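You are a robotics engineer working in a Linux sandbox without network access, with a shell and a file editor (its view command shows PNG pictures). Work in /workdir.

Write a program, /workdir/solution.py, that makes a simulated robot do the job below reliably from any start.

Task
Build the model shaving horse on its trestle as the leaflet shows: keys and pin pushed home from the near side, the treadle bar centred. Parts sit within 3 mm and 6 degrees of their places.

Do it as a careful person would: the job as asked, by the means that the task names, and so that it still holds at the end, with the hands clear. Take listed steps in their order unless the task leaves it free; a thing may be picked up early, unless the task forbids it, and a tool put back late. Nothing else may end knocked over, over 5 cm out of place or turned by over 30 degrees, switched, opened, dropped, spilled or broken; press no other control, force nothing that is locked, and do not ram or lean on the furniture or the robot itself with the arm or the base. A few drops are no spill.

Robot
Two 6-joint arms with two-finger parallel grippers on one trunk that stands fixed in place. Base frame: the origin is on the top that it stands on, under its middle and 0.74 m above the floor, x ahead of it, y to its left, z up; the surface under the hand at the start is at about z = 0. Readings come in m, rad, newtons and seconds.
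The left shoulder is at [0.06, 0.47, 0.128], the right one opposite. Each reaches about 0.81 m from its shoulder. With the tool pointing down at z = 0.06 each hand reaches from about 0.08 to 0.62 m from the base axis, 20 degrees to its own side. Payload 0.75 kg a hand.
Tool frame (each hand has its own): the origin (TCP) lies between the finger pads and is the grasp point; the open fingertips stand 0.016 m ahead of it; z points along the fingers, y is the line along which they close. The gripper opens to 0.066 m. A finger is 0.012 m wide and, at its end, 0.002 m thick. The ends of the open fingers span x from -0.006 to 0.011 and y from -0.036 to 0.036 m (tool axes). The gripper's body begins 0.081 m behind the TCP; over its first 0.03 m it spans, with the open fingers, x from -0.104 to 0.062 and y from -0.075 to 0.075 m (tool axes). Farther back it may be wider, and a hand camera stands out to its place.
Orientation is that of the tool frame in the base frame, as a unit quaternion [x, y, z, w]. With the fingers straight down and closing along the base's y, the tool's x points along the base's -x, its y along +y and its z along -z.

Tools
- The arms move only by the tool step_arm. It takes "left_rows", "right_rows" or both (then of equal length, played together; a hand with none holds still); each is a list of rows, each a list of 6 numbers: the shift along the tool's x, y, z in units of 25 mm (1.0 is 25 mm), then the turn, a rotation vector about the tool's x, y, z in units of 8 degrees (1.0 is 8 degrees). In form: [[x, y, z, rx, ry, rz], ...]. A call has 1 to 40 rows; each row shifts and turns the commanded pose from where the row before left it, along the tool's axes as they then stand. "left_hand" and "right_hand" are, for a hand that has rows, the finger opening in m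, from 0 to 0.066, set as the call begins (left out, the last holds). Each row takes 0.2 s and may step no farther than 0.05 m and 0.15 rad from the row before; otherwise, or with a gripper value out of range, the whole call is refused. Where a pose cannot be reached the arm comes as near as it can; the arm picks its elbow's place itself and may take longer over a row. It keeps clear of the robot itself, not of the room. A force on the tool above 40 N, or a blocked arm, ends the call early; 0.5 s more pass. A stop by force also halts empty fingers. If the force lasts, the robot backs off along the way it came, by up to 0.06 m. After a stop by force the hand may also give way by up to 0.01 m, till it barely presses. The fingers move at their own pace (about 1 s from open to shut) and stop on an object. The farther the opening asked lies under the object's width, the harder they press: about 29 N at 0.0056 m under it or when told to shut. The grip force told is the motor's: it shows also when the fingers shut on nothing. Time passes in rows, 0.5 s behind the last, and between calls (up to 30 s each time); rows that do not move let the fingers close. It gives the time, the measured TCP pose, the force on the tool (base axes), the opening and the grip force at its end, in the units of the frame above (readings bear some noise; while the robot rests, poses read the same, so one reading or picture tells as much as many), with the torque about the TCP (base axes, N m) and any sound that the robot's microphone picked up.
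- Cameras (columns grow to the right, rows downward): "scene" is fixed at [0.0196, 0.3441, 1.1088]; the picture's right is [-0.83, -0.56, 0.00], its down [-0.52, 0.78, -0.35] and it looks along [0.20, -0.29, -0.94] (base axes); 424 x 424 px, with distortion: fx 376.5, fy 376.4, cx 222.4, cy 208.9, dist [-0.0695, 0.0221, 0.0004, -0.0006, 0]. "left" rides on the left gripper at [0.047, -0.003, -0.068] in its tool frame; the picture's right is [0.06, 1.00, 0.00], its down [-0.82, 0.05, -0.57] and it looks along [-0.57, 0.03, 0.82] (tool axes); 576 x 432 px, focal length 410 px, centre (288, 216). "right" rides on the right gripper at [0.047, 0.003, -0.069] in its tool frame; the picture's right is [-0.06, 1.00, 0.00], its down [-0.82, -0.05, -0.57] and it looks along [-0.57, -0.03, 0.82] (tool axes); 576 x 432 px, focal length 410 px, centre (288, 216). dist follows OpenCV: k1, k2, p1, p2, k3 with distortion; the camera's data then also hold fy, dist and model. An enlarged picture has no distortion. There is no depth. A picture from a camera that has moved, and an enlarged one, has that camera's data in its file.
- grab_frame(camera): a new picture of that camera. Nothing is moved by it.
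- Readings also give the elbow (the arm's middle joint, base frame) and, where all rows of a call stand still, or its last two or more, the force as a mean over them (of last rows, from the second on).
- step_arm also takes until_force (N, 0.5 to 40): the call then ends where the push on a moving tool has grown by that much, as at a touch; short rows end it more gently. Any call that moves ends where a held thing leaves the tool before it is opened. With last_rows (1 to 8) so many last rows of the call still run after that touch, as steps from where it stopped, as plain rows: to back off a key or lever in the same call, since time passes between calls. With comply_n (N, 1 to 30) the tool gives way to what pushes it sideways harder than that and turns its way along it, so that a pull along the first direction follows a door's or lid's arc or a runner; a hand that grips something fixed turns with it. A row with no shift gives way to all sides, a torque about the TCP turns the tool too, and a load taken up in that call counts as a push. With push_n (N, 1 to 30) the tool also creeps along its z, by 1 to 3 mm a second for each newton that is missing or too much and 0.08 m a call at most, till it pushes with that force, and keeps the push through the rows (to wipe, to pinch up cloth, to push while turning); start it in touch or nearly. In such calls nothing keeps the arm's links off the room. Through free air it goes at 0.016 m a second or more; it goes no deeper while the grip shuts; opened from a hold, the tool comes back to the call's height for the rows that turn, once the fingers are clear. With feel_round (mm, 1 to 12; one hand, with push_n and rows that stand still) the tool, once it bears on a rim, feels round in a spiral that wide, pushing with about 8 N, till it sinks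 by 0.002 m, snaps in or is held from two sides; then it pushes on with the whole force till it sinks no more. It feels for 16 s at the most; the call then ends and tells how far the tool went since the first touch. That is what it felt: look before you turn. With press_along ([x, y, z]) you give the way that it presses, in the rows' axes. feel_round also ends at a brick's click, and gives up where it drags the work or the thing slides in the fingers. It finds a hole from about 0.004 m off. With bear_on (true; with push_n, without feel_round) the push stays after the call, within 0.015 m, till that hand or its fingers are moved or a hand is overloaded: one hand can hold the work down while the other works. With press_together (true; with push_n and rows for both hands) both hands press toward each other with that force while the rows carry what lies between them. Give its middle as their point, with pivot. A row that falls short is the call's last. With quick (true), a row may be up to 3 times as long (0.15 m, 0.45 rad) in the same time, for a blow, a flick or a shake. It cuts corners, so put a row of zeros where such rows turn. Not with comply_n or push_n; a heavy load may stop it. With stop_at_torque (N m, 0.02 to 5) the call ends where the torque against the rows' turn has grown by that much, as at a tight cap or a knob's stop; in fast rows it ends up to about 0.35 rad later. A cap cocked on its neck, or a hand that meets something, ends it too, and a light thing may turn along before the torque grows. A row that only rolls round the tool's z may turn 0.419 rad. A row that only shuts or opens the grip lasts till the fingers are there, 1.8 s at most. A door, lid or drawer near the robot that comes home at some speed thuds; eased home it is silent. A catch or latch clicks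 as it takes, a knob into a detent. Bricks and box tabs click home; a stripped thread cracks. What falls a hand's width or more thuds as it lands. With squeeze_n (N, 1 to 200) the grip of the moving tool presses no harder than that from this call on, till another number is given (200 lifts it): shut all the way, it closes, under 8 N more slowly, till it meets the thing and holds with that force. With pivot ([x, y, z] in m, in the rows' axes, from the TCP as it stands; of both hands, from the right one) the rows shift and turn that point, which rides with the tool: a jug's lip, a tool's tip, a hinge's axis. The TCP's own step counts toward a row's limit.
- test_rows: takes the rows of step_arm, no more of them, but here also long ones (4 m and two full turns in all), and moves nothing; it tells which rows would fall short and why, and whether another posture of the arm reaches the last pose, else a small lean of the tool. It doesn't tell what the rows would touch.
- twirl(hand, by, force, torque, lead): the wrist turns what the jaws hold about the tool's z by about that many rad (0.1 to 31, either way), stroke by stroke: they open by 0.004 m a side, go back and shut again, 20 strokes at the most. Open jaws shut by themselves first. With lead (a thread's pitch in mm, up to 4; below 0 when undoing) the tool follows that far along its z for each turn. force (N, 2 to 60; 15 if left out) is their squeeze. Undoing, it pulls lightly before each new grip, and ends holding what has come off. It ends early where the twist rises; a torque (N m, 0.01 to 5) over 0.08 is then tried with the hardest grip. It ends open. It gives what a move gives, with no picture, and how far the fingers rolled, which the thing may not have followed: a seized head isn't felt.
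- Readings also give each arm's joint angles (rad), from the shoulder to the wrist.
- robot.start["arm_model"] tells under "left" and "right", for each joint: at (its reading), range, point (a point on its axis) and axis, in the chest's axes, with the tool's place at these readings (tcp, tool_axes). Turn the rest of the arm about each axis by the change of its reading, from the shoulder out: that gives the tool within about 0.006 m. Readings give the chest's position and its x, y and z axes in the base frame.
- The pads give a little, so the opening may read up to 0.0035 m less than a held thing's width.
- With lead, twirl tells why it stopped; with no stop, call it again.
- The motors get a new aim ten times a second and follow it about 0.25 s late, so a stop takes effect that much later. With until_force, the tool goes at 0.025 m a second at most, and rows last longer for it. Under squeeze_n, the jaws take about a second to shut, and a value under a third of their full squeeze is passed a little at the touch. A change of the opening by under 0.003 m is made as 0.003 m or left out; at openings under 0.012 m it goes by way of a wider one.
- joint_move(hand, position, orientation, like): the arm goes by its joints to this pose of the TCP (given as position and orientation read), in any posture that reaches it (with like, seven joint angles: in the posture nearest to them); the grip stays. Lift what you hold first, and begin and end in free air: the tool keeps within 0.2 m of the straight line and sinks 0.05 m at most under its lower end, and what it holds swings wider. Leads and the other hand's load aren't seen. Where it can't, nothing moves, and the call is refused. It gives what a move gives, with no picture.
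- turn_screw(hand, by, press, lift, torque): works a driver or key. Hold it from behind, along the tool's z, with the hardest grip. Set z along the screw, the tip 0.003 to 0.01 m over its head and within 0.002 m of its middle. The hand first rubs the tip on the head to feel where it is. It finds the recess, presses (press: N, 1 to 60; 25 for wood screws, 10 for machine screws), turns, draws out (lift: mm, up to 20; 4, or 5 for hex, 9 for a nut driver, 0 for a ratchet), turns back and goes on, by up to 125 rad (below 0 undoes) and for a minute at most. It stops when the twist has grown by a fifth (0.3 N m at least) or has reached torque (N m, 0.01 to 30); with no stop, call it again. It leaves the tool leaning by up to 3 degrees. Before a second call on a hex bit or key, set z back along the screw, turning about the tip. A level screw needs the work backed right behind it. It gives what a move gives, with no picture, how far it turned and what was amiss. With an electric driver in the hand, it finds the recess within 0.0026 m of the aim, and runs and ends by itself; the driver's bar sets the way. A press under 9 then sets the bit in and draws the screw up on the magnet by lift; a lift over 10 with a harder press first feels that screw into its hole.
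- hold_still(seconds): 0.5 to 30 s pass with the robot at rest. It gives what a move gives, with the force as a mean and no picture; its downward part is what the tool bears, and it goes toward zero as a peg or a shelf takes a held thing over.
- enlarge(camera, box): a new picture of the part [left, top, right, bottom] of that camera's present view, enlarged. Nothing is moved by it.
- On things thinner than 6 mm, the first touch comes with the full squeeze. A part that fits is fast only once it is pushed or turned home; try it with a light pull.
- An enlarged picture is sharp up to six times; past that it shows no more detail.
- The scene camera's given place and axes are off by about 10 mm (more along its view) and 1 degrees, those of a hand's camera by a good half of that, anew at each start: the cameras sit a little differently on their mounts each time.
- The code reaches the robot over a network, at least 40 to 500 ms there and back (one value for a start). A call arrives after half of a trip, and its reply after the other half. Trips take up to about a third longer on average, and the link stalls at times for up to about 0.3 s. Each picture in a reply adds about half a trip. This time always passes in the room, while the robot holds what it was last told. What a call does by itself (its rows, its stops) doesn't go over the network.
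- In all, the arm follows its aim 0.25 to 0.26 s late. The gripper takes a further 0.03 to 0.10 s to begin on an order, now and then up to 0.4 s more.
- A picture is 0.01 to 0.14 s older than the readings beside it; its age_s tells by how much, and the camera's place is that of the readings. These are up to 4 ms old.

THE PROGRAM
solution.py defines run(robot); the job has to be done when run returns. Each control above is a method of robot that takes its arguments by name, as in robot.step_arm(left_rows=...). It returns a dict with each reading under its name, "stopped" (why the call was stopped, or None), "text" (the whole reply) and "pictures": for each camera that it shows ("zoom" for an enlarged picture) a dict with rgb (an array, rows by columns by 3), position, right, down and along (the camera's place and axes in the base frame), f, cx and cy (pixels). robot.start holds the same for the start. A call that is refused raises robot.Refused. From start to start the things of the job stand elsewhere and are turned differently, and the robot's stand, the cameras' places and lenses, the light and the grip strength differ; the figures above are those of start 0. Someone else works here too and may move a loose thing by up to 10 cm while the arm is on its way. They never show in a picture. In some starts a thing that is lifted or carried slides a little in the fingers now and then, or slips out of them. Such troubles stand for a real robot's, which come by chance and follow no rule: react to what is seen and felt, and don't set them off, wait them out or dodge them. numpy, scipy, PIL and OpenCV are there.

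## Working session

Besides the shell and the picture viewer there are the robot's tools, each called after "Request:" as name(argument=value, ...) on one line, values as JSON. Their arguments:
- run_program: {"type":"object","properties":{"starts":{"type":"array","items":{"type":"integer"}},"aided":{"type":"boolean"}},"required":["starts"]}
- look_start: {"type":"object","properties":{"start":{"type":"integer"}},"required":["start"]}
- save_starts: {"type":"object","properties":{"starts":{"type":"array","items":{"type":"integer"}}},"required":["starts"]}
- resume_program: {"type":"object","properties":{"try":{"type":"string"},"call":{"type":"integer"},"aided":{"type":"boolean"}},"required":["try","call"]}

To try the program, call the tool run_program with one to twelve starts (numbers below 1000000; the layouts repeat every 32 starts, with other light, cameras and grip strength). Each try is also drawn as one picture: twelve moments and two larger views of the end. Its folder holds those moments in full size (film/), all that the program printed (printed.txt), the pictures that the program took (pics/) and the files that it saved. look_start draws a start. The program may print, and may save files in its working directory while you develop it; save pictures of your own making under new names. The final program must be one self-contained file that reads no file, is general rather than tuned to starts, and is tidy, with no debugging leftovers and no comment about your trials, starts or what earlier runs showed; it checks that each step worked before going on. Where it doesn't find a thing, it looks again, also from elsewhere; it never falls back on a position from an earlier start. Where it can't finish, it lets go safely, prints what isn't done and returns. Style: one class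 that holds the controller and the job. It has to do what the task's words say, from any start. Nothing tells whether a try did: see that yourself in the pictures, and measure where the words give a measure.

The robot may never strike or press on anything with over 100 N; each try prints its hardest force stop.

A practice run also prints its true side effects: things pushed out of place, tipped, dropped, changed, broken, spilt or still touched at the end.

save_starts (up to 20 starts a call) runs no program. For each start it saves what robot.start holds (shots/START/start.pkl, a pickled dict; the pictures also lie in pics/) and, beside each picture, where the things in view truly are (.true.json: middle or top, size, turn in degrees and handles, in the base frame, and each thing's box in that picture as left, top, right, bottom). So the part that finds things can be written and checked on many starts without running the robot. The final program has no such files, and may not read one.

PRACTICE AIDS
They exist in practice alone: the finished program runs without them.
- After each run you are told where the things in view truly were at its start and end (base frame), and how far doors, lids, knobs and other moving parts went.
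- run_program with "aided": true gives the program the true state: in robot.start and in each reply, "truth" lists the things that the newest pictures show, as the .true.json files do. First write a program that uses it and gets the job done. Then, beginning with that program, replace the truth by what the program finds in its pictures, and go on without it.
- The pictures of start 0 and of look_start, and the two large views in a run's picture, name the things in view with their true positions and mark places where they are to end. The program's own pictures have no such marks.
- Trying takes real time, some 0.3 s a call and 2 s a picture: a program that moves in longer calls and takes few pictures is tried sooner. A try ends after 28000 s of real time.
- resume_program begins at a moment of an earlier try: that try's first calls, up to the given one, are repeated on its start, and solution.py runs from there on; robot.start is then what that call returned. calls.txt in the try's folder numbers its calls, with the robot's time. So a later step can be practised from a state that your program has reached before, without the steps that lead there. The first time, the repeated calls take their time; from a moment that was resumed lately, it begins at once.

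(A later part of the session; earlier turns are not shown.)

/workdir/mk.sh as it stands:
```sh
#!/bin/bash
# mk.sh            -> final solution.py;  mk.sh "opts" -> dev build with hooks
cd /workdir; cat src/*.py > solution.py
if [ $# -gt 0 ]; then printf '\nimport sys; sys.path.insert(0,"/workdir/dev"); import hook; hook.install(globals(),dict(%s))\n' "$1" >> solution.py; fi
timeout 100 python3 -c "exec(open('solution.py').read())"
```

Request:
run_program(starts=[290,293,297,319,410655,335877,287,281], aided=true)

```text
start 290: the program ran to its end; ended at 4148 s after 1825 calls; force stops 0; side effects: none; picture: runs/049_start290/film.png
truly, at the start (base frame, m): model trestle middle [0.367, 0.035, 0.064], turned -90.0 degrees; cherry riser middle [0.551, 0.147, 0.045], turned -36.0 degrees; cherry riser middle [0.403, 0.314, 0.045], turned 166.0 degrees; slotted bridge middle [0.285, 0.381, 0.01], turned -62.0 degrees; walnut horse head middle [0.46, -0.232, 0.011], turned -105.0 degrees; brass pivot pin middle [0.344, -0.215, 0.016], turned -89.0 degrees; walnut treadle bar middle [0.347, -0.257, 0.016], turned -89.0 degrees; tapered walnut key middle [0.156, -0.291, 0.005], turned -89.0 degrees; tapered walnut key middle [0.438, -0.419, 0.005], turned -27.0 degrees; tapered walnut key middle [0.267, -0.422, 0.005], turned 145.0 degrees; cherry seat board middle [0.44, -0.337, 0.007], turned 100.0 degrees; green leather seat pad middle [0.182, 0.106, 0.008], turned -140.0 degrees; pin rest middle [0.348, -0.299, 0.007], turned -89.0 degrees; leaflet middle [0.635, -0.128, 0.133], turned -90.0 degrees; slotted block middle [0.473, 0.379, 0.012], turned -81.0 degrees
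truly, at the end (base frame, m): model trestle middle [0.367, 0.035, 0.064], turned -90.0 degrees; cherry riser middle [0.368, 0.13, 0.136], turned -90.0 degrees; cherry riser middle [0.368, 0.19, 0.137], turned -90.0 degrees; slotted bridge middle [0.368, 0.105, 0.147], turned -90.0 degrees; maple lever middle [0.367, 0.07, 0.116], turned -91.0 degrees; walnut horse head middle [0.367, 0.056, 0.178], turned -91.0 degrees; brass pivot pin middle [0.364, 0.07, 0.146], turned -90.0 degrees; walnut treadle bar middle [0.367, 0.071, 0.044], turned 89.0 degrees; tapered walnut key middle [0.367, 0.069, 0.194], turned -93.0 degrees; tapered walnut key middle [0.368, 0.13, 0.162], turned -90.0 degrees; tapered walnut key middle [0.368, 0.189, 0.163], turned -90.0 degrees; cherry seat board middle [0.367, -0.095, 0.114], turned -90.0 degrees; green leather seat pad middle [0.367, -0.095, 0.129], turned 90.0 degrees; pin rest middle [0.348, -0.3, 0.007], turned -89.0 degrees; slotted block middle [0.473, 0.379, 0.012], turned -82.0 degrees; paint carton middle [0.319, -0.655, 0.01], turned -86.0 degrees
truly, parts that move: tan card box inner wall turns from 90 (shut) to 0 (open) degrees: -0 at the start, -0 to -0 on the way, -0 at the end; tan card box left front ear turns from 90 (shut) to 0 (open) degrees: -0 at the start, -0 to -0 on the way, -0 at the end
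The shaving horse is built.

start 293: the program ran to its end; ended at 4624 s after 2019 calls; force stops 0; side effects: none; picture: runs/049_start293/film.png
truly, at the start (base frame, m): model trestle middle [0.317, -0.015, 0.064], turned -90.0 degrees; cherry riser middle [0.549, 0.055, 0.045], turned -26.0 degrees; cherry riser middle [0.497, 0.246, 0.045], turned 174.0 degrees; slotted bridge middle [0.287, 0.33, 0.01], turned -90.0 degrees; maple lever middle [0.362, 0.304, 0.105], turned -93.0 degrees; walnut horse head middle [0.164, -0.207, 0.011], turned 74.0 degrees; brass pivot pin middle [0.279, -0.271, 0.016], turned -90.0 degrees; walnut treadle bar middle [0.282, -0.313, 0.016], turned -90.0 degrees; tapered walnut key middle [0.126, -0.301, 0.005], turned 113.0 degrees; tapered walnut key middle [0.409, -0.307, 0.005], turned 78.0 degrees; cherry seat board middle [0.419, -0.441, 0.007], turned 23.0 degrees; green leather seat pad middle [0.069, 0.192, 0.008], turned -84.0 degrees; leaflet middle [0.585, -0.201, 0.133], turned -90.0 degrees; slotted block middle [0.365, 0.364, 0.012], turned -93.0 degrees; pin rest middle [0.282, -0.355, 0.007], turned -90.0 degrees
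truly, at the end (base frame, m): model trestle middle [0.316, -0.015, 0.064], turned -90.0 degrees; cherry riser middle [0.316, 0.08, 0.136], turned -90.0 degrees; cherry riser middle [0.316, 0.14, 0.137], turned -90.0 degrees; slotted bridge middle [0.316, 0.055, 0.147], turned -90.0 degrees; maple lever middle [0.316, 0.02, 0.116], turned -90.0 degrees; walnut horse head middle [0.316, 0.006, 0.178], turned -90.0 degrees; brass pivot pin middle [0.312, 0.02, 0.146], turned -90.0 degrees; walnut treadle bar middle [0.317, 0.021, 0.044], turned -90.0 degrees; tapered walnut key middle [0.315, 0.079, 0.162], turned -89.0 degrees; tapered walnut key middle [0.317, 0.14, 0.163], turned -89.0 degrees; tapered walnut key middle [0.317, 0.019, 0.194], turned -89.0 degrees; cherry seat board middle [0.317, -0.144, 0.114], turned -90.0 degrees; green leather seat pad middle [0.317, -0.145, 0.129], turned 90.0 degrees; slotted block middle [0.364, 0.364, 0.012], turned -93.0 degrees; pin rest middle [0.282, -0.356, 0.007], turned -90.0 degrees; leaflet middle [0.585, -0.201, 0.133], turned -90.0 degrees
truly, parts that move: tan card box inner wall turns from 90 (shut) to 0 (open) degrees: -0 at the start, -0 to -0 on the way, -0 at the end; tan card box wall top turns from 90 (shut) to 0 (open) degrees: -0 at the start, -0 to -0 on the way, -0 at the end; tan card box left front ear turns from 90 (shut) to 0 (open) degrees: -0 at the start, -0 to -0 on the way, -0 at the end
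The shaving horse is built.

start 297: the program ran to its end; ended at 4756 s after 2084 calls; force stops 0; side effects: none; picture: runs/049_start297/film.png
truly, at the start (base frame, m): model trestle middle [0.327, 0.025, 0.064], turned -81.0 degrees; cherry riser middle [0.629, 0.429, 0.045], turned -128.0 degrees; cherry riser middle [0.539, 0.449, 0.045], turned -151.0 degrees; slotted bridge middle [0.312, 0.423, 0.01], turned -94.0 degrees; maple lever middle [0.454, 0.3, 0.105], turned -81.0 degrees; walnut horse head middle [0.513, 0.114, 0.011], turned 147.0 degrees; brass pivot pin middle [0.358, -0.251, 0.016], turned -92.0 degrees; walnut treadle bar middle [0.359, -0.294, 0.016], turned -92.0 degrees; tapered walnut key middle [0.216, -0.321, 0.005], turned -149.0 degrees; tapered walnut key middle [0.389, -0.426, 0.005], turned -164.0 degrees; tapered walnut key middle [0.243, -0.397, 0.005], turned 56.0 degrees; cherry seat board middle [0.477, -0.322, 0.007], turned 168.0 degrees; green leather seat pad middle [0.153, 0.305, 0.008], turned 5.0 degrees; pin rest middle [0.358, -0.336, 0.007], turned -92.0 degrees; leaflet middle [0.641, -0.179, 0.133], turned -87.0 degrees; slotted block middle [0.445, 0.359, 0.012], turned -81.0 degrees
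truly, at the end (base frame, m): model trestle middle [0.328, 0.025, 0.064], turned -81.0 degrees; cherry riser middle [0.303, 0.177, 0.137], turned -81.0 degrees; cherry riser middle [0.313, 0.118, 0.136], turned -81.0 degrees; slotted bridge middle [0.316, 0.093, 0.147], turned -81.0 degrees; maple lever middle [0.322, 0.057, 0.116], turned -81.0 degrees; walnut horse head middle [0.324, 0.045, 0.179], turned -80.0 degrees; brass pivot pin middle [0.318, 0.057, 0.146], turned -81.0 degrees; walnut treadle bar middle [0.323, 0.056, 0.044], turned -81.0 degrees; tapered walnut key middle [0.312, 0.117, 0.162], turned -81.0 degrees; tapered walnut key middle [0.322, 0.059, 0.194], turned -82.0 degrees; tapered walnut key middle [0.304, 0.177, 0.163], turned -81.0 degrees; cherry seat board middle [0.349, -0.103, 0.114], turned 100.0 degrees; green leather seat pad middle [0.349, -0.104, 0.129], turned -81.0 degrees; pin rest middle [0.358, -0.337, 0.007], turned -92.0 degrees; slotted block middle [0.444, 0.36, 0.012], turned -82.0 degrees; leaflet middle [0.641, -0.179, 0.133], turned -87.0 degrees
truly, parts that move: tan card box left front ear turns from 90 (shut) to 0 (open) degrees: -0 at the start, -0 to -0 on the way, -0 at the end; tan card box inner wall turns from 90 (shut) to 0 (open) degrees: -0 at the start, -0 to -0 on the way, -0 at the end; tan card box wall top turns from 90 (shut) to 0 (open) degrees: -0 at the start, -0 to -0 on the way, -0 at the end
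The shaving horse is built.

start 319: the program ran to its end; ended at 4864 s after 2170 calls; force stops 0; side effects: none; picture: runs/049_start319/film.png
truly, at the start (base frame, m): model trestle middle [0.421, 0.037, 0.064], turned 79.0 degrees; cherry riser middle [0.219, 0.333, 0.045], turned 49.0 degrees; cherry riser middle [0.573, 0.27, 0.045], turned 39.0 degrees; slotted bridge middle [0.328, 0.41, 0.01], turned -82.0 degrees; maple lever middle [0.439, 0.304, 0.105], turned -83.0 degrees; walnut horse head middle [0.397, -0.26, 0.011], turned -159.0 degrees; brass pivot pin middle [0.197, -0.106, 0.016], turned -88.0 degrees; walnut treadle bar middle [0.202, -0.148, 0.016], turned -88.0 degrees; tapered walnut key middle [0.203, -0.19, 0.017], turned -88.0 degrees; tapered walnut key middle [0.452, -0.467, 0.005], turned 61.0 degrees; cherry seat board middle [0.438, -0.356, 0.007], turned -89.0 degrees; green leather seat pad middle [0.261, 0.039, 0.008], turned 8.0 degrees; pin rest middle [0.203, -0.19, 0.007], turned -88.0 degrees; leaflet middle [0.647, -0.175, 0.133], turned -90.0 degrees; slotted block middle [0.432, 0.364, 0.012], turned -83.0 degrees
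truly, at the end (base frame, m): model trestle middle [0.42, 0.038, 0.064], turned 79.0 degrees; cherry riser middle [0.39, -0.114, 0.137], turned 79.0 degrees; cherry riser middle [0.402, -0.055, 0.136], turned 78.0 degrees; slotted bridge middle [0.407, -0.03, 0.147], turned 79.0 degrees; maple lever middle [0.414, 0.004, 0.116], turned 78.0 degrees; walnut horse head middle [0.416, 0.017, 0.178], turned 79.0 degrees; walnut treadle bar middle [0.413, 0.003, 0.044], turned -102.0 degrees; tapered walnut key middle [0.401, -0.054, 0.162], turned 78.0 degrees; tapered walnut key middle [0.389, -0.113, 0.163], turned 78.0 degrees; tapered walnut key middle [0.413, 0.004, 0.194], turned 77.0 degrees; cherry seat board middle [0.446, 0.165, 0.114], turned 79.0 degrees; green leather seat pad middle [0.446, 0.165, 0.129], turned 78.0 degrees; slotted block middle [0.432, 0.364, 0.012], turned -83.0 degrees; pin rest middle [0.203, -0.19, 0.007], turned -88.0 degrees; paint carton middle [0.319, -0.655, 0.01], turned -86.0 degrees; leaflet middle [0.647, -0.175, 0.133], turned -90.0 degrees
truly, parts that move: tan card box left front ear turns from 90 (shut) to 0 (open) degrees: -0 at the start, -0 to -0 on the way, -0 at the end; tan card box inner wall turns from 90 (shut) to 0 (open) degrees: -0 at the start, -0 to -0 on the way, -0 at the end; tan card box wall top turns from 90 (shut) to 0 (open) degrees: -0 at the start, -0 to -0 on the way, -0 at the end; tan card box front wall turns from 90 (shut) to 0 (open) degrees: -0 at the start, -0 to -0 on the way, -0 at the end
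The shaving horse is built.

start 410655: the program ran to its end; ended at 3733 s after 1536 calls; force stops 0; side effects: none; picture: runs/049_start410655/film.png
truly, at the start (base frame, m): model trestle middle [0.421, 0.037, 0.064], turned 79.0 degrees; cherry riser middle [0.219, 0.333, 0.045], turned 49.0 degrees; cherry riser middle [0.573, 0.27, 0.045], turned 39.0 degrees; slotted bridge middle [0.328, 0.41, 0.01], turned -82.0 degrees; maple lever middle [0.439, 0.304, 0.105], turned -83.0 degrees; walnut horse head middle [0.397, -0.26, 0.011], turned -159.0 degrees; brass pivot pin middle [0.197, -0.106, 0.016], turned -88.0 degrees; walnut treadle bar middle [0.202, -0.148, 0.016], turned -88.0 degrees; tapered walnut key middle [0.203, -0.19, 0.017], turned -88.0 degrees; tapered walnut key middle [0.334, -0.397, 0.005], turned 126.0 degrees; tapered walnut key middle [0.452, -0.467, 0.005], turned 61.0 degrees; cherry seat board middle [0.438, -0.356, 0.007], turned -89.0 degrees; green leather seat pad middle [0.261, 0.039, 0.008], turned 8.0 degrees; pin rest middle [0.203, -0.19, 0.007], turned -88.0 degrees; slotted block middle [0.432, 0.364, 0.012], turned -83.0 degrees; leaflet middle [0.647, -0.175, 0.133], turned -90.0 degrees
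truly, at the end (base frame, m): model trestle middle [0.418, 0.034, 0.064], turned 78.0 degrees; cherry riser middle [0.398, -0.058, 0.136], turned 77.0 degrees; cherry riser middle [0.385, -0.117, 0.137], turned 77.0 degrees; slotted bridge middle [0.403, -0.034, 0.147], turned 78.0 degrees; maple lever middle [0.411, 0.001, 0.116], turned 78.0 degrees; walnut horse head middle [0.413, 0.014, 0.178], turned 78.0 degrees; walnut treadle bar middle [0.412, 0.001, 0.044], turned -102.0 degrees; tapered walnut key middle [0.41, 0.001, 0.194], turned -104.0 degrees; tapered walnut key middle [0.399, -0.058, 0.162], turned 79.0 degrees; tapered walnut key middle [0.384, -0.116, 0.163], turned 77.0 degrees; cherry seat board middle [0.446, 0.161, 0.114], turned 78.0 degrees; green leather seat pad middle [0.445, 0.161, 0.129], turned -102.0 degrees; slotted block middle [0.43, 0.365, 0.012], turned -84.0 degrees; pin rest middle [0.204, -0.19, 0.007], turned -88.0 degrees; paint carton middle [0.319, -0.655, 0.01], turned -86.0 degrees; leaflet middle [0.647, -0.175, 0.133], turned -90.0 degrees
truly, parts that move: tan card box inner wall turns from 90 (shut) to 0 (open) degrees: -0 at the start, -0 to -0 on the way, -0 at the end; tan card box left front ear turns from 90 (shut) to 0 (open) degrees: -0 at the start, -0 to -0 on the way, -0 at the end
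The shaving horse is built.

start 335877: the program ran to its end; ended at 3040 s after 1371 calls; force stops 0; side effects: none; picture: runs/049_start335877/film.png
truly, at the start (base frame, m): model trestle middle [0.317, -0.015, 0.064], turned -90.0 degrees; cherry riser middle [0.549, 0.055, 0.045], turned -26.0 degrees; cherry riser middle [0.497, 0.246, 0.045], turned 174.0 degrees; slotted bridge middle [0.287, 0.33, 0.01], turned -90.0 degrees; maple lever middle [0.362, 0.304, 0.105], turned -93.0 degrees; walnut horse head middle [0.164, -0.207, 0.011], turned 74.0 degrees; brass pivot pin middle [0.279, -0.271, 0.016], turned -90.0 degrees; walnut treadle bar middle [0.282, -0.313, 0.016], turned -90.0 degrees; tapered walnut key middle [0.126, -0.301, 0.005], turned 113.0 degrees; tapered walnut key middle [0.409, -0.307, 0.005], turned 78.0 degrees; tapered walnut key middle [0.207, -0.421, 0.005], turned 177.0 degrees; cherry seat board middle [0.419, -0.441, 0.007], turned 23.0 degrees; green leather seat pad middle [0.069, 0.192, 0.008], turned -84.0 degrees; leaflet middle [0.585, -0.201, 0.133], turned -90.0 degrees; pin rest middle [0.282, -0.355, 0.007], turned -90.0 degrees; slotted block middle [0.365, 0.364, 0.012], turned -93.0 degrees
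truly, at the end (base frame, m): model trestle middle [0.317, -0.015, 0.064], turned -90.0 degrees; cherry riser middle [0.317, 0.08, 0.136], turned -90.0 degrees; cherry riser middle [0.317, 0.139, 0.137], turned -90.0 degrees; slotted bridge middle [0.317, 0.054, 0.147], turned -90.0 degrees; maple lever middle [0.317, 0.02, 0.116], turned -90.0 degrees; walnut horse head middle [0.317, 0.006, 0.178], turned -90.0 degrees; brass pivot pin middle [0.313, 0.019, 0.146], turned -90.0 degrees; walnut treadle bar middle [0.317, 0.02, 0.044], turned -90.0 degrees; tapered walnut key middle [0.318, 0.139, 0.163], turned -90.0 degrees; tapered walnut key middle [0.318, 0.079, 0.162], turned -90.0 degrees; tapered walnut key middle [0.317, 0.019, 0.194], turned -91.0 degrees; cherry seat board middle [0.317, -0.145, 0.114], turned -90.0 degrees; green leather seat pad middle [0.317, -0.145, 0.129], turned -90.0 degrees; slotted block middle [0.365, 0.364, 0.012], turned -93.0 degrees; pin rest middle [0.282, -0.356, 0.007], turned -90.0 degrees; leaflet middle [0.585, -0.201, 0.133], turned -90.0 degrees
truly, parts that move: tan card box inner wall turns from 90 (shut) to 0 (open) degrees: -0 at the start, -0 to -0 on the way, -0 at the end; tan card box wall top turns from 90 (shut) to 0 (open) degrees: -0 at the start, -0 to -0 on the way, -0 at the end; tan card box front wall turns from 90 (shut) to 0 (open) degrees: -0 at the start, -0 to -0 on the way, -0 at the end
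The shaving horse is built.

start 287: the program ran to its end; ended at 3352 s after 1551 calls; force stops 0; side effects: none; picture: runs/049_start287/film.png
truly, at the start (base frame, m): model trestle middle [0.421, 0.037, 0.064], turned 79.0 degrees; cherry riser middle [0.219, 0.333, 0.045], turned 49.0 degrees; cherry riser middle [0.573, 0.27, 0.045], turned 39.0 degrees; slotted bridge middle [0.328, 0.41, 0.01], turned -82.0 degrees; maple lever middle [0.439, 0.304, 0.105], turned -83.0 degrees; walnut horse head middle [0.397, -0.26, 0.011], turned -159.0 degrees; brass pivot pin middle [0.197, -0.106, 0.016], turned -88.0 degrees; walnut treadle bar middle [0.202, -0.148, 0.016], turned -88.0 degrees; tapered walnut key middle [0.203, -0.19, 0.017], turned -88.0 degrees; tapered walnut key middle [0.452, -0.467, 0.005], turned 61.0 degrees; cherry seat board middle [0.438, -0.356, 0.007], turned -89.0 degrees; green leather seat pad middle [0.261, 0.039, 0.008], turned 8.0 degrees; pin rest middle [0.203, -0.19, 0.007], turned -88.0 degrees; slotted block middle [0.432, 0.364, 0.012], turned -83.0 degrees; leaflet middle [0.647, -0.175, 0.133], turned -90.0 degrees
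truly, at the end (base frame, m): model trestle middle [0.421, 0.037, 0.064], turned 79.0 degrees; cherry riser middle [0.402, -0.055, 0.136], turned 79.0 degrees; cherry riser middle [0.39, -0.114, 0.137], turned 79.0 degrees; slotted bridge middle [0.406, -0.03, 0.147], turned 79.0 degrees; maple lever middle [0.414, 0.004, 0.116], turned 79.0 degrees; walnut horse head middle [0.416, 0.017, 0.178], turned 79.0 degrees; walnut treadle bar middle [0.413, 0.004, 0.044], turned 78.0 degrees; tapered walnut key middle [0.401, -0.054, 0.162], turned 78.0 degrees; tapered walnut key middle [0.413, 0.004, 0.194], turned -104.0 degrees; tapered walnut key middle [0.389, -0.113, 0.163], turned 79.0 degrees; cherry seat board middle [0.446, 0.165, 0.114], turned 78.0 degrees; green leather seat pad middle [0.446, 0.165, 0.129], turned 78.0 degrees; slotted block middle [0.432, 0.364, 0.012], turned -83.0 degrees; pin rest middle [0.204, -0.19, 0.007], turned -88.0 degrees; paint carton middle [0.319, -0.655, 0.01], turned -86.0 degrees; leaflet middle [0.647, -0.175, 0.133], turned -90.0 degrees
truly, parts that move: tan card box left front ear turns from 90 (shut) to 0 (open) degrees: -0 at the start, -0 to -0 on the way, -0 at the end; tan card box inner wall turns from 90 (shut) to 0 (open) degrees: -0 at the start, -0 to -0 on the way, -0 at the end; tan card box wall top turns from 90 (shut) to 0 (open) degrees: -0 at the start, -0 to -0 on the way, -0 at the end
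The shaving horse is built.

start 281: the program ran to its end; ended at 3260 s after 1398 calls; force stops 0; side effects: none; picture: runs/049_start281/film.png
truly, at the start (base frame, m): model trestle middle [0.288, 0.026, 0.064], turned 105.0 degrees; cherry riser middle [0.272, 0.353, 0.025], turned 1.0 degrees; cherry riser middle [0.097, 0.049, 0.045], turned 141.0 degrees; slotted bridge middle [0.234, 0.424, 0.01], turned -86.0 degrees; maple lever middle [0.343, 0.298, 0.105], turned -101.0 degrees; walnut horse head middle [0.083, -0.111, 0.011], turned 104.0 degrees; brass pivot pin middle [0.229, -0.221, 0.016], turned -90.0 degrees; walnut treadle bar middle [0.232, -0.263, 0.016], turned -90.0 degrees; tapered walnut key middle [0.295, -0.306, 0.005], turned -46.0 degrees; tapered walnut key middle [0.397, -0.345, 0.005], turned 135.0 degrees; cherry seat board middle [0.018, -0.32, 0.007], turned 82.0 degrees; green leather seat pad middle [0.089, 0.305, 0.008], turned 72.0 degrees; leaflet middle [0.541, -0.208, 0.133], turned -89.0 degrees; slotted block middle [0.354, 0.357, 0.012], turned -101.0 degrees; pin rest middle [0.232, -0.305, 0.007], turned -90.0 degrees
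truly, at the end (base frame, m): model trestle middle [0.288, 0.026, 0.064], turned 105.0 degrees; cherry riser middle [0.311, -0.066, 0.136], turned 104.0 degrees; cherry riser middle [0.326, -0.124, 0.137], turned 104.0 degrees; slotted bridge middle [0.305, -0.041, 0.147], turned 104.0 degrees; maple lever middle [0.297, -0.007, 0.116], turned 105.0 degrees; walnut horse head middle [0.293, 0.005, 0.178], turned 105.0 degrees; brass pivot pin middle [0.3, -0.006, 0.146], turned 104.0 degrees; walnut treadle bar middle [0.297, -0.008, 0.044], turned 104.0 degrees; tapered walnut key middle [0.31, -0.065, 0.162], turned 104.0 degrees; tapered walnut key middle [0.296, -0.007, 0.194], turned 105.0 degrees; tapered walnut key middle [0.325, -0.123, 0.163], turned 104.0 degrees; cherry seat board middle [0.255, 0.151, 0.114], turned -75.0 degrees; green leather seat pad middle [0.255, 0.151, 0.129], turned 104.0 degrees; slotted block middle [0.354, 0.357, 0.012], turned -101.0 degrees; pin rest middle [0.232, -0.307, 0.007], turned -90.0 degrees; leaflet middle [0.541, -0.208, 0.133], turned -89.0 degrees
truly, parts that move: tan card box left front ear turns from 90 (shut) to 0 (open) degrees: -0 at the start, -0 to -0 on the way, -0 at the end; tan card box inner wall turns from 90 (shut) to 0 (open) degrees: -0 at the start, -0 to -0 on the way, -0 at the end; tan card box wall top turns from 90 (shut) to 0 (open) degrees: -0 at the start, -0 to -0 on the way, -0 at the end
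The shaving horse is built.
```

```bash
cd /workdir && cp -r src dev/src_049 && ./mk.sh && cp solution.py dev/solution_049.py && cp dev/solution_045.py solution.py; for r in 290 319; do W=140 ./lg 049_start$r 0 9999 'FORCED|clear_off|STOP' | cut -c1-125; done
```

```text
149 FORCED ABORT riser 17.107366722563107 16.0
151 clear_off L by [1.5 -0.5 19.9] left [-0.7 -0.6 -1.4] turned [2.2 0.1 21.3][-1.8 -2.4 -0.1] 
289 FORCED ABORT riser 18.610122324665674 16.0
291 clear_off L by [0.6 1.3 18.9] left [2.1 -2.1 -0.5] turned [-1.6 3.3 19.5][-1.6 -1.7 0.5] 
424 FORCED ABORT bridge 46.40576620542983 44.2
426 clear_off L by [-0.6 0.5 15.8] left [1.5 0.4 0.9] turned [-2.1 0.1 14.9][-1.3 -1.2 -0.3] 
604 FORCED ABORT key 38.843184064352776 36.00000000000001
606 clear_off L by [-9.9 -0.4 7.2] left [1.2 0.4 1.3] turned [-11.1 -0.8 5.9][-0.3 0.7 -1.] 
795 FORCED ABORT key 22.84338213259244 36.00000000000001
917 FORCED ABORT lever 141.93650634084418 138.0
919 clear_off L by [2.4 -2.1 13.2] left [-0.7 0.6 5.4] turned [3.1 -2.7 7.8][-1.5 -1.2 0.4] 
1137 STOP stopped in row 7 (right hand): the held thing left the tool; the commanded pose is now the Ad one
1139 clear_off R by [0. 0. 40.] left [-0.4 0.5 1.6] turned [0.4 -0.5 38.4][2.4 -5.7 -0.] 
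1180 clear_off R by [-9.1 -0.1 8.] left [-0.5 1.1 3.9] turned [-8.6 -1.2 4.1][-0.1 -0. 0.4] 
1365 FORCED ABORT head 42.60496188972792 46.0
1497 FORCED ABORT key 23.655752584333992 36.00000000000001
190 FORCED ABORT riser 15.865474456653955 16.0
192 clear_off R by [1.1 0.3 20.4] left [-0.1 0.3 -0.8] turned [1.2 0. 21.2][2. -1.9 0.2] 
395 FORCED ABORT bridge 42.215525576725696 44.2
397 clear_off L by [0.5 -0.4 17.7] left [1. -0.6 -1.9] turned [-0.4 0.2 19.6][-1.4 -1.3 0.3] 
542 FORCED ABORT key 38.7349494997163 36.00000000000001
544 clear_off R by [8.8 -1.8 5.4] left [-0.2 0.2 0.1] turned [9. -1.9 5.3][1.3 -1.5 -0.6] 
717 FORCED ABORT key 39.25968102238175 36.00000000000001
719 clear_off R by [9.8 -3.6 11.6] left [0.3 1.7 -2.2] turned [9.4 -5.3 13.9][1.5 -1.7 -0.7] 
914 FORCED ABORT lever 141.26009113144596 138.0
916 clear_off R by [0.3 1.2 16.] left [-0.1 -0.1 1.6] turned [0.5 1.3 14.4][1.9 -1.4 -0.3] 
1228 FORCED ABORT treadle bar 69.58625667219262 67.0
1230 clear_off R by [-9. 2. 8.7] left [0.8 -1. -1.1] turned [-9.8 3.1 9.8][0.5 0.3 0.6] 
1556 FORCED ABORT key 37.63534767404479 36.00000000000001
1557 clear_off L by [13.7 -2.7 8.] left [-0.9 0.1 2.1] turned [14.6 -2.8 5.9][-2.1 -2.1 0.1] 
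1934 FORCED ABORT seat 23.063498312321546 21.5
1936 clear_off L by [2.1 -0.7 21.4] left [-0.4 0.2 -1.7] turned [2.6 -0.9 23.1][-2. -2.1 0.2] 
```

```bash
cd /workdir && for r in 410655 335877 287 281; do echo "== $r"; grep 'checkpoint' runs/049_start$r/log.txt | awk '{printf "%s:%s ", $5, substr($6,1,3)}'; echo; W=140 ./lg 049_start$r 0 9999 'clear_off|STOP|insert False|pick False|review|TEXT' | cut -c1-125; done
```

```text
== 410655
97:ris 135:ris 202:ris 266:bri 335:key 415:key 434:key 489:key 574:key 594:lev 631:lev 710:pin 783:pin 842:tre 876:tre 967:hea 1035:key 1067:key 1106:key 1165:key 1184:sea 1212:sea 1242:sea 1284:sea 1339:sea 1403:pad 1492:key 
466 < insert False (11s)
1318 < insert False (16s)
1465 > review
1491 < review (35s)
1510 > review
1534 < review (30s)
== 335877
95:ris 152:ris 226:ris 283:bri 347:key 381:key 446:key 465:key 496:key 568:key 585:lev 665:pin 734:tre 794:tre 833:tre 871:tre 914:hea 977:key 1010:key 1041:key 1124:key 1141:sea 1199:pad 1230:pad 1313:key 1332:key 
198 < insert False (24s)
200 clear_off L by [0. 0.1 17.4] left [0.4 -0.7 -0.9] turned [-0.3 0.8 18.3][-1.6 -1.2 0.1] 
220 > review
225 < review 
1289 > review
1312 < review (37s)
1348 > review
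1369 < review (27s)
== 287
94:ris 129:ris 192:ris 250:bri 330:key 395:key 412:key 522:key 540:lev 579:lev 668:pin 734:pin 800:tre 832:tre 924:tre 956:hea 1026:key 1061:key 1109:key 1144:key 1180:key 1251:key 1274:sea 1302:sea 1333:sea 1396:pad 1402:pad 1490:key 1509:key 
505 < insert False (96s)
1168 < pick False (18s)
1458 > review
1489 < review (41s)
1525 > review
1549 < review (29s)
== 281
95:ris 123:ris 192:ris 222:ris 263:ris 329:bri 390:key 475:key 497:key 558:key 578:lev 661:pin 741:tre 801:tre 836:tre 883:hea 953:key 1020:key 1043:sea 1062:sea 1087:sea 1112:sea 1137:sea 1162:sea 1199:sea 1258:pad 1344:key 1361:key 
114 < pick False (11s)
122 > review
122 < review 
210 < pick False (11s)
218 > review
221 < review 
1320 > review
1343 < review (31s)
1375 > review
1396 < review (26s)
```

```bash
cd /workdir && ls && wc -l src/*.py && awk 'length>120' src/*.py | head; diff -rq src dev/src_049; ls runs 2>/dev/null | tail -5
```

```text
dev
ins
lg
mk.sh
mon.sh
ov
pic
pics
runs
shots
solution.py
src
start0
tail_pics
tr
   235 src/a_geometry.py
   165 src/b_models.py
   252 src/c_vision.py
   168 src/c_vision2.py
   249 src/d_arm.py
   313 src/f_class.py
   279 src/g_survey.py
   181 src/h_plan.py
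   225 src/i_measure.py
   365 src/j_work.py
  2432 total
049_start293
049_start297
049_start319
049_start335877
049_start410655
```

```bash
cd /workdir && cat mk.sh lg
```

```text
#!/bin/bash
# mk.sh            -> final solution.py;  mk.sh "opts" -> dev build with hooks
cd /workdir; cat src/*.py > solution.py
if [ $# -gt 0 ]; then printf '\nimport sys; sys.path.insert(0,"/workdir/dev"); import hook; hook.install(globals(),dict(%s))\n' "$1" >> solution.py; fi
timeout 100 python3 -c "exec(open('solution.py').read())"
#!/bin/bash
# lg run from to [pattern]
awk -v a=$2 -v b=$3 '{n=substr($1,2)+0; if(n>=a&&n<=b)print}' /workdir/runs/$1*/log.txt | grep -E "${4:-.}" | sed -E 's/^\[([0-9]+) [0-9]+s\] */\1 /; s/ True//; s/ +/ /g; s/\[ /[/g; s/ \]/]/g; s/- //; s/progress //; s/measure/A/; s/hits //' | cut -c1-${W:-130}
```

```bash
cd /workdir && W=150 ./lg 049_start281 1030 1260 | head -70
```

```text
1030 approach R left [-0.1 -1.1 0.2][0.3 -0.1 -0.1] 
1031 glide R by [-1.4 4.3 -19.] left [0.2 0.4 0.8][-0.2 -0.2 -0.3] 
1032 find_depth #199 sh 0.74 [79.] depth 10.5 
1034 approach R left [0.3 0.5 -1.1][-0.1 0.1 -0.3] 
1036 approach R left [0.3 0.1 -0.1][0.1 -0.2 0.2] 
1037 glide R by [-0.4 -0.1 -0.1] left [-0.7 -0.8 1.6][-0.1 0. -0.1] 
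1041 glide R by [2.7 -10.5 38.5] left [0. -2.2 0.3][-0.4 -0. 0.3] 
1042 find_depth #200 sh 0.75 [54.] depth 0.3 
1042 depth 0.3 off [0.3 0. 0.1] ang [-0.1 0.5 -0.4] ERR [-0.5 -1.6 -0.1] 
1042 check key:built@[29. -0.9 19.4] depth 0.3 
1042 < pinch (23s)
1043 === checkpoint 1043 seat
1043 > inspect seat:loose@[1.5 -32.2 0.1]
1046 locate #201 sh 0.77 there m 97 d [-0.5 0.8 0.][-0.1 -0.1 0.4] arm [0.6 -0.8 -0.8][0.1 0.1 -0.] 
1046 < inspect 
1046 plan seat:loose@[1.5 -32.2 0.1] NONE 
1046 > drag seat:loose@[1.5 -32.2 0.1]
1046 plan_drag R cost 3.4 shift [13.2 4.8 0.] at [4.7 -30.8 2.8] z [-0.6 -0.2 -0.8] (9s)
1050 locate #202 sh 0.89 there m 78 d [0.4 0. -0.][0. -0. 0.2] arm [-0.4 -0. 1.][-0.1 0.3 -0.] 
1052 approach R left [0. 0.1 0.1][-0.1 -0.1 -0.2] 
1053 glide R by [-11.9 -4.6 -15.3] left [-0.9 -0.2 -0.4][-0.1 0. -0.3] 
1054 locate #203 sh 0.84 there m 66 d [-0.1 0. -0.][0. -0.1 -0.] arm [0. -0. 0.1][-0. 0. 0.] 
1056 approach R left [-0.2 0.1 0.1][-0.1 0.1 0.] 
1057 glide R by [-1.9 -0.6 -5.2] left [-0.7 -1.4 -3.][-0.4 -0.2 -0.1] 
1059 glide R by [130.9 46.5 -3.5] left [-0.2 0.2 3.8][0.2 0.2 0.3] 
1061 glide R by [23.7 9.4 30.8] left [-1.3 0.9 2.9][0.2 0.2 0.3] 
1061 < drag (26s)
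1062 === checkpoint 1062 seat
1062 > search seat:lost@[1.5 -32.2 0.1]
1068 find seat:loose@[1.8 -32. 0.1] 
1068 < search 
1068 > inspect seat:loose@[1.8 -32. 0.1]
1071 locate #204 sh 0.77 there m 96 d [-0.3 -0.2 0.][-0. -0. -0.7] arm [0.3 0.2 -0.6][0.1 0. 0.] 
1071 < inspect 
1071 plan seat:loose@[1.8 -32.1 0.1] NONE 
1071 > drag seat:loose@[1.8 -32.1 0.1]
1071 plan_drag R cost 3.2 shift [13.2 4.8 0.] at [4.1 -30.4 3.] z [-0.4 -0.2 -0.9] (10s)
1075 locate #205 sh 0.87 there m 81 d [0.3 -0. -0.][0.1 -0.1 0.1] arm [-0.3 0. 0.5][-0.2 0.3 -0.] 
1077 approach R left [-0.5 -0. 0.2][-0.1 0.2 -0.] 
1078 glide R by [-8.9 -3.3 -17.7] left [-0.2 -0.5 -0.5][-0.1 -0.1 0.1] 
1079 locate #206 sh 0.87 there m 70 d [-0.3 0.2 -0.1][0.1 -0. -0.] arm [0. -0. 0.2][-0. 0. 0.] 
1081 approach R left [0.3 -0.3 -0.2][0. -0.2 0.1] 
1082 glide R by [-0.9 -0.8 -5.9] left [-0.7 -0.2 -2.7][-0.2 -0.1 0.1] 
1084 glide R by [130.8 47.7 -3.2] left [1.4 -2.6 -0.4][0.3 0.1 -0.1] 
1086 glide R by [16.8 6.8 35.6] left [-1.3 -2.7 -1.2][-0.3 0.3 -0.1] 
1086 < drag (27s)
1087 === checkpoint 1087 seat
1087 > search seat:lost@[1.8 -32. 0.1]
1093 find seat:loose@[2.2 -31.7 0.1] 
1093 < search 
1093 > inspect seat:loose@[2.2 -31.7 0.1]
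1096 locate #207 sh 0.77 there m 96 d [-0.4 -0.2 0.][-0. -0. -0.3] arm [0.4 0.2 -0.6][0.1 -0. -0.] 
1096 < inspect 
1096 plan seat:loose@[2.2 -31.7 0.1] NONE 
1096 > drag seat:loose@[2.2 -31.7 0.1]
1096 plan_drag R cost 3.1 shift [13.2 4.8 0.] at [4.8 -30.6 3.1] z [-0.4 -0.1 -0.9] (12s)
1100 locate #208 sh 0.80 there m 69 d [0.4 0. -0.][0.1 0. 0.3] arm [-0.4 0. 0.7][-0.4 -0. -0.] 
1102 approach R left [-0.6 -0.1 -0.5][-0.1 0.2 -0.1] 
1103 glide R by [-8.6 -2.5 -18.7] left [0.4 0.3 -0.3][0.2 -0.2 0.2] 
1104 locate #209 sh 0.82 there m 69 d [-0.4 0.3 -0.][0. -0. -0.3] arm [0. -0. 0.][-0. 0. 0.] 
1106 approach R left [0.3 -0.4 0.1][-0.1 -0.1 -0.] 
1107 glide R by [-0.9 -0.8 -5.6] left [-0.7 -0.3 -2.6][-0.4 0.1 -0.1] 
1109 glide R by [130.8 47.6 -3.2] left [0. -0.2 2.1][0.2 -0.1 0.3] 
1111 glide R by [16. 4.7 36.3] left [-0.8 0.1 1.][0.2 -0. 0.1] 
1111 < drag (30s)
1112 === checkpoint 1112 seat
1112 > search seat:lost@[2.2 -31.7 0.1]
1118 find seat:loose@[2.4 -31.6 0.1] 
1118 < search 
1118 > inspect seat:loose@[2.4 -31.6 0.1]
```

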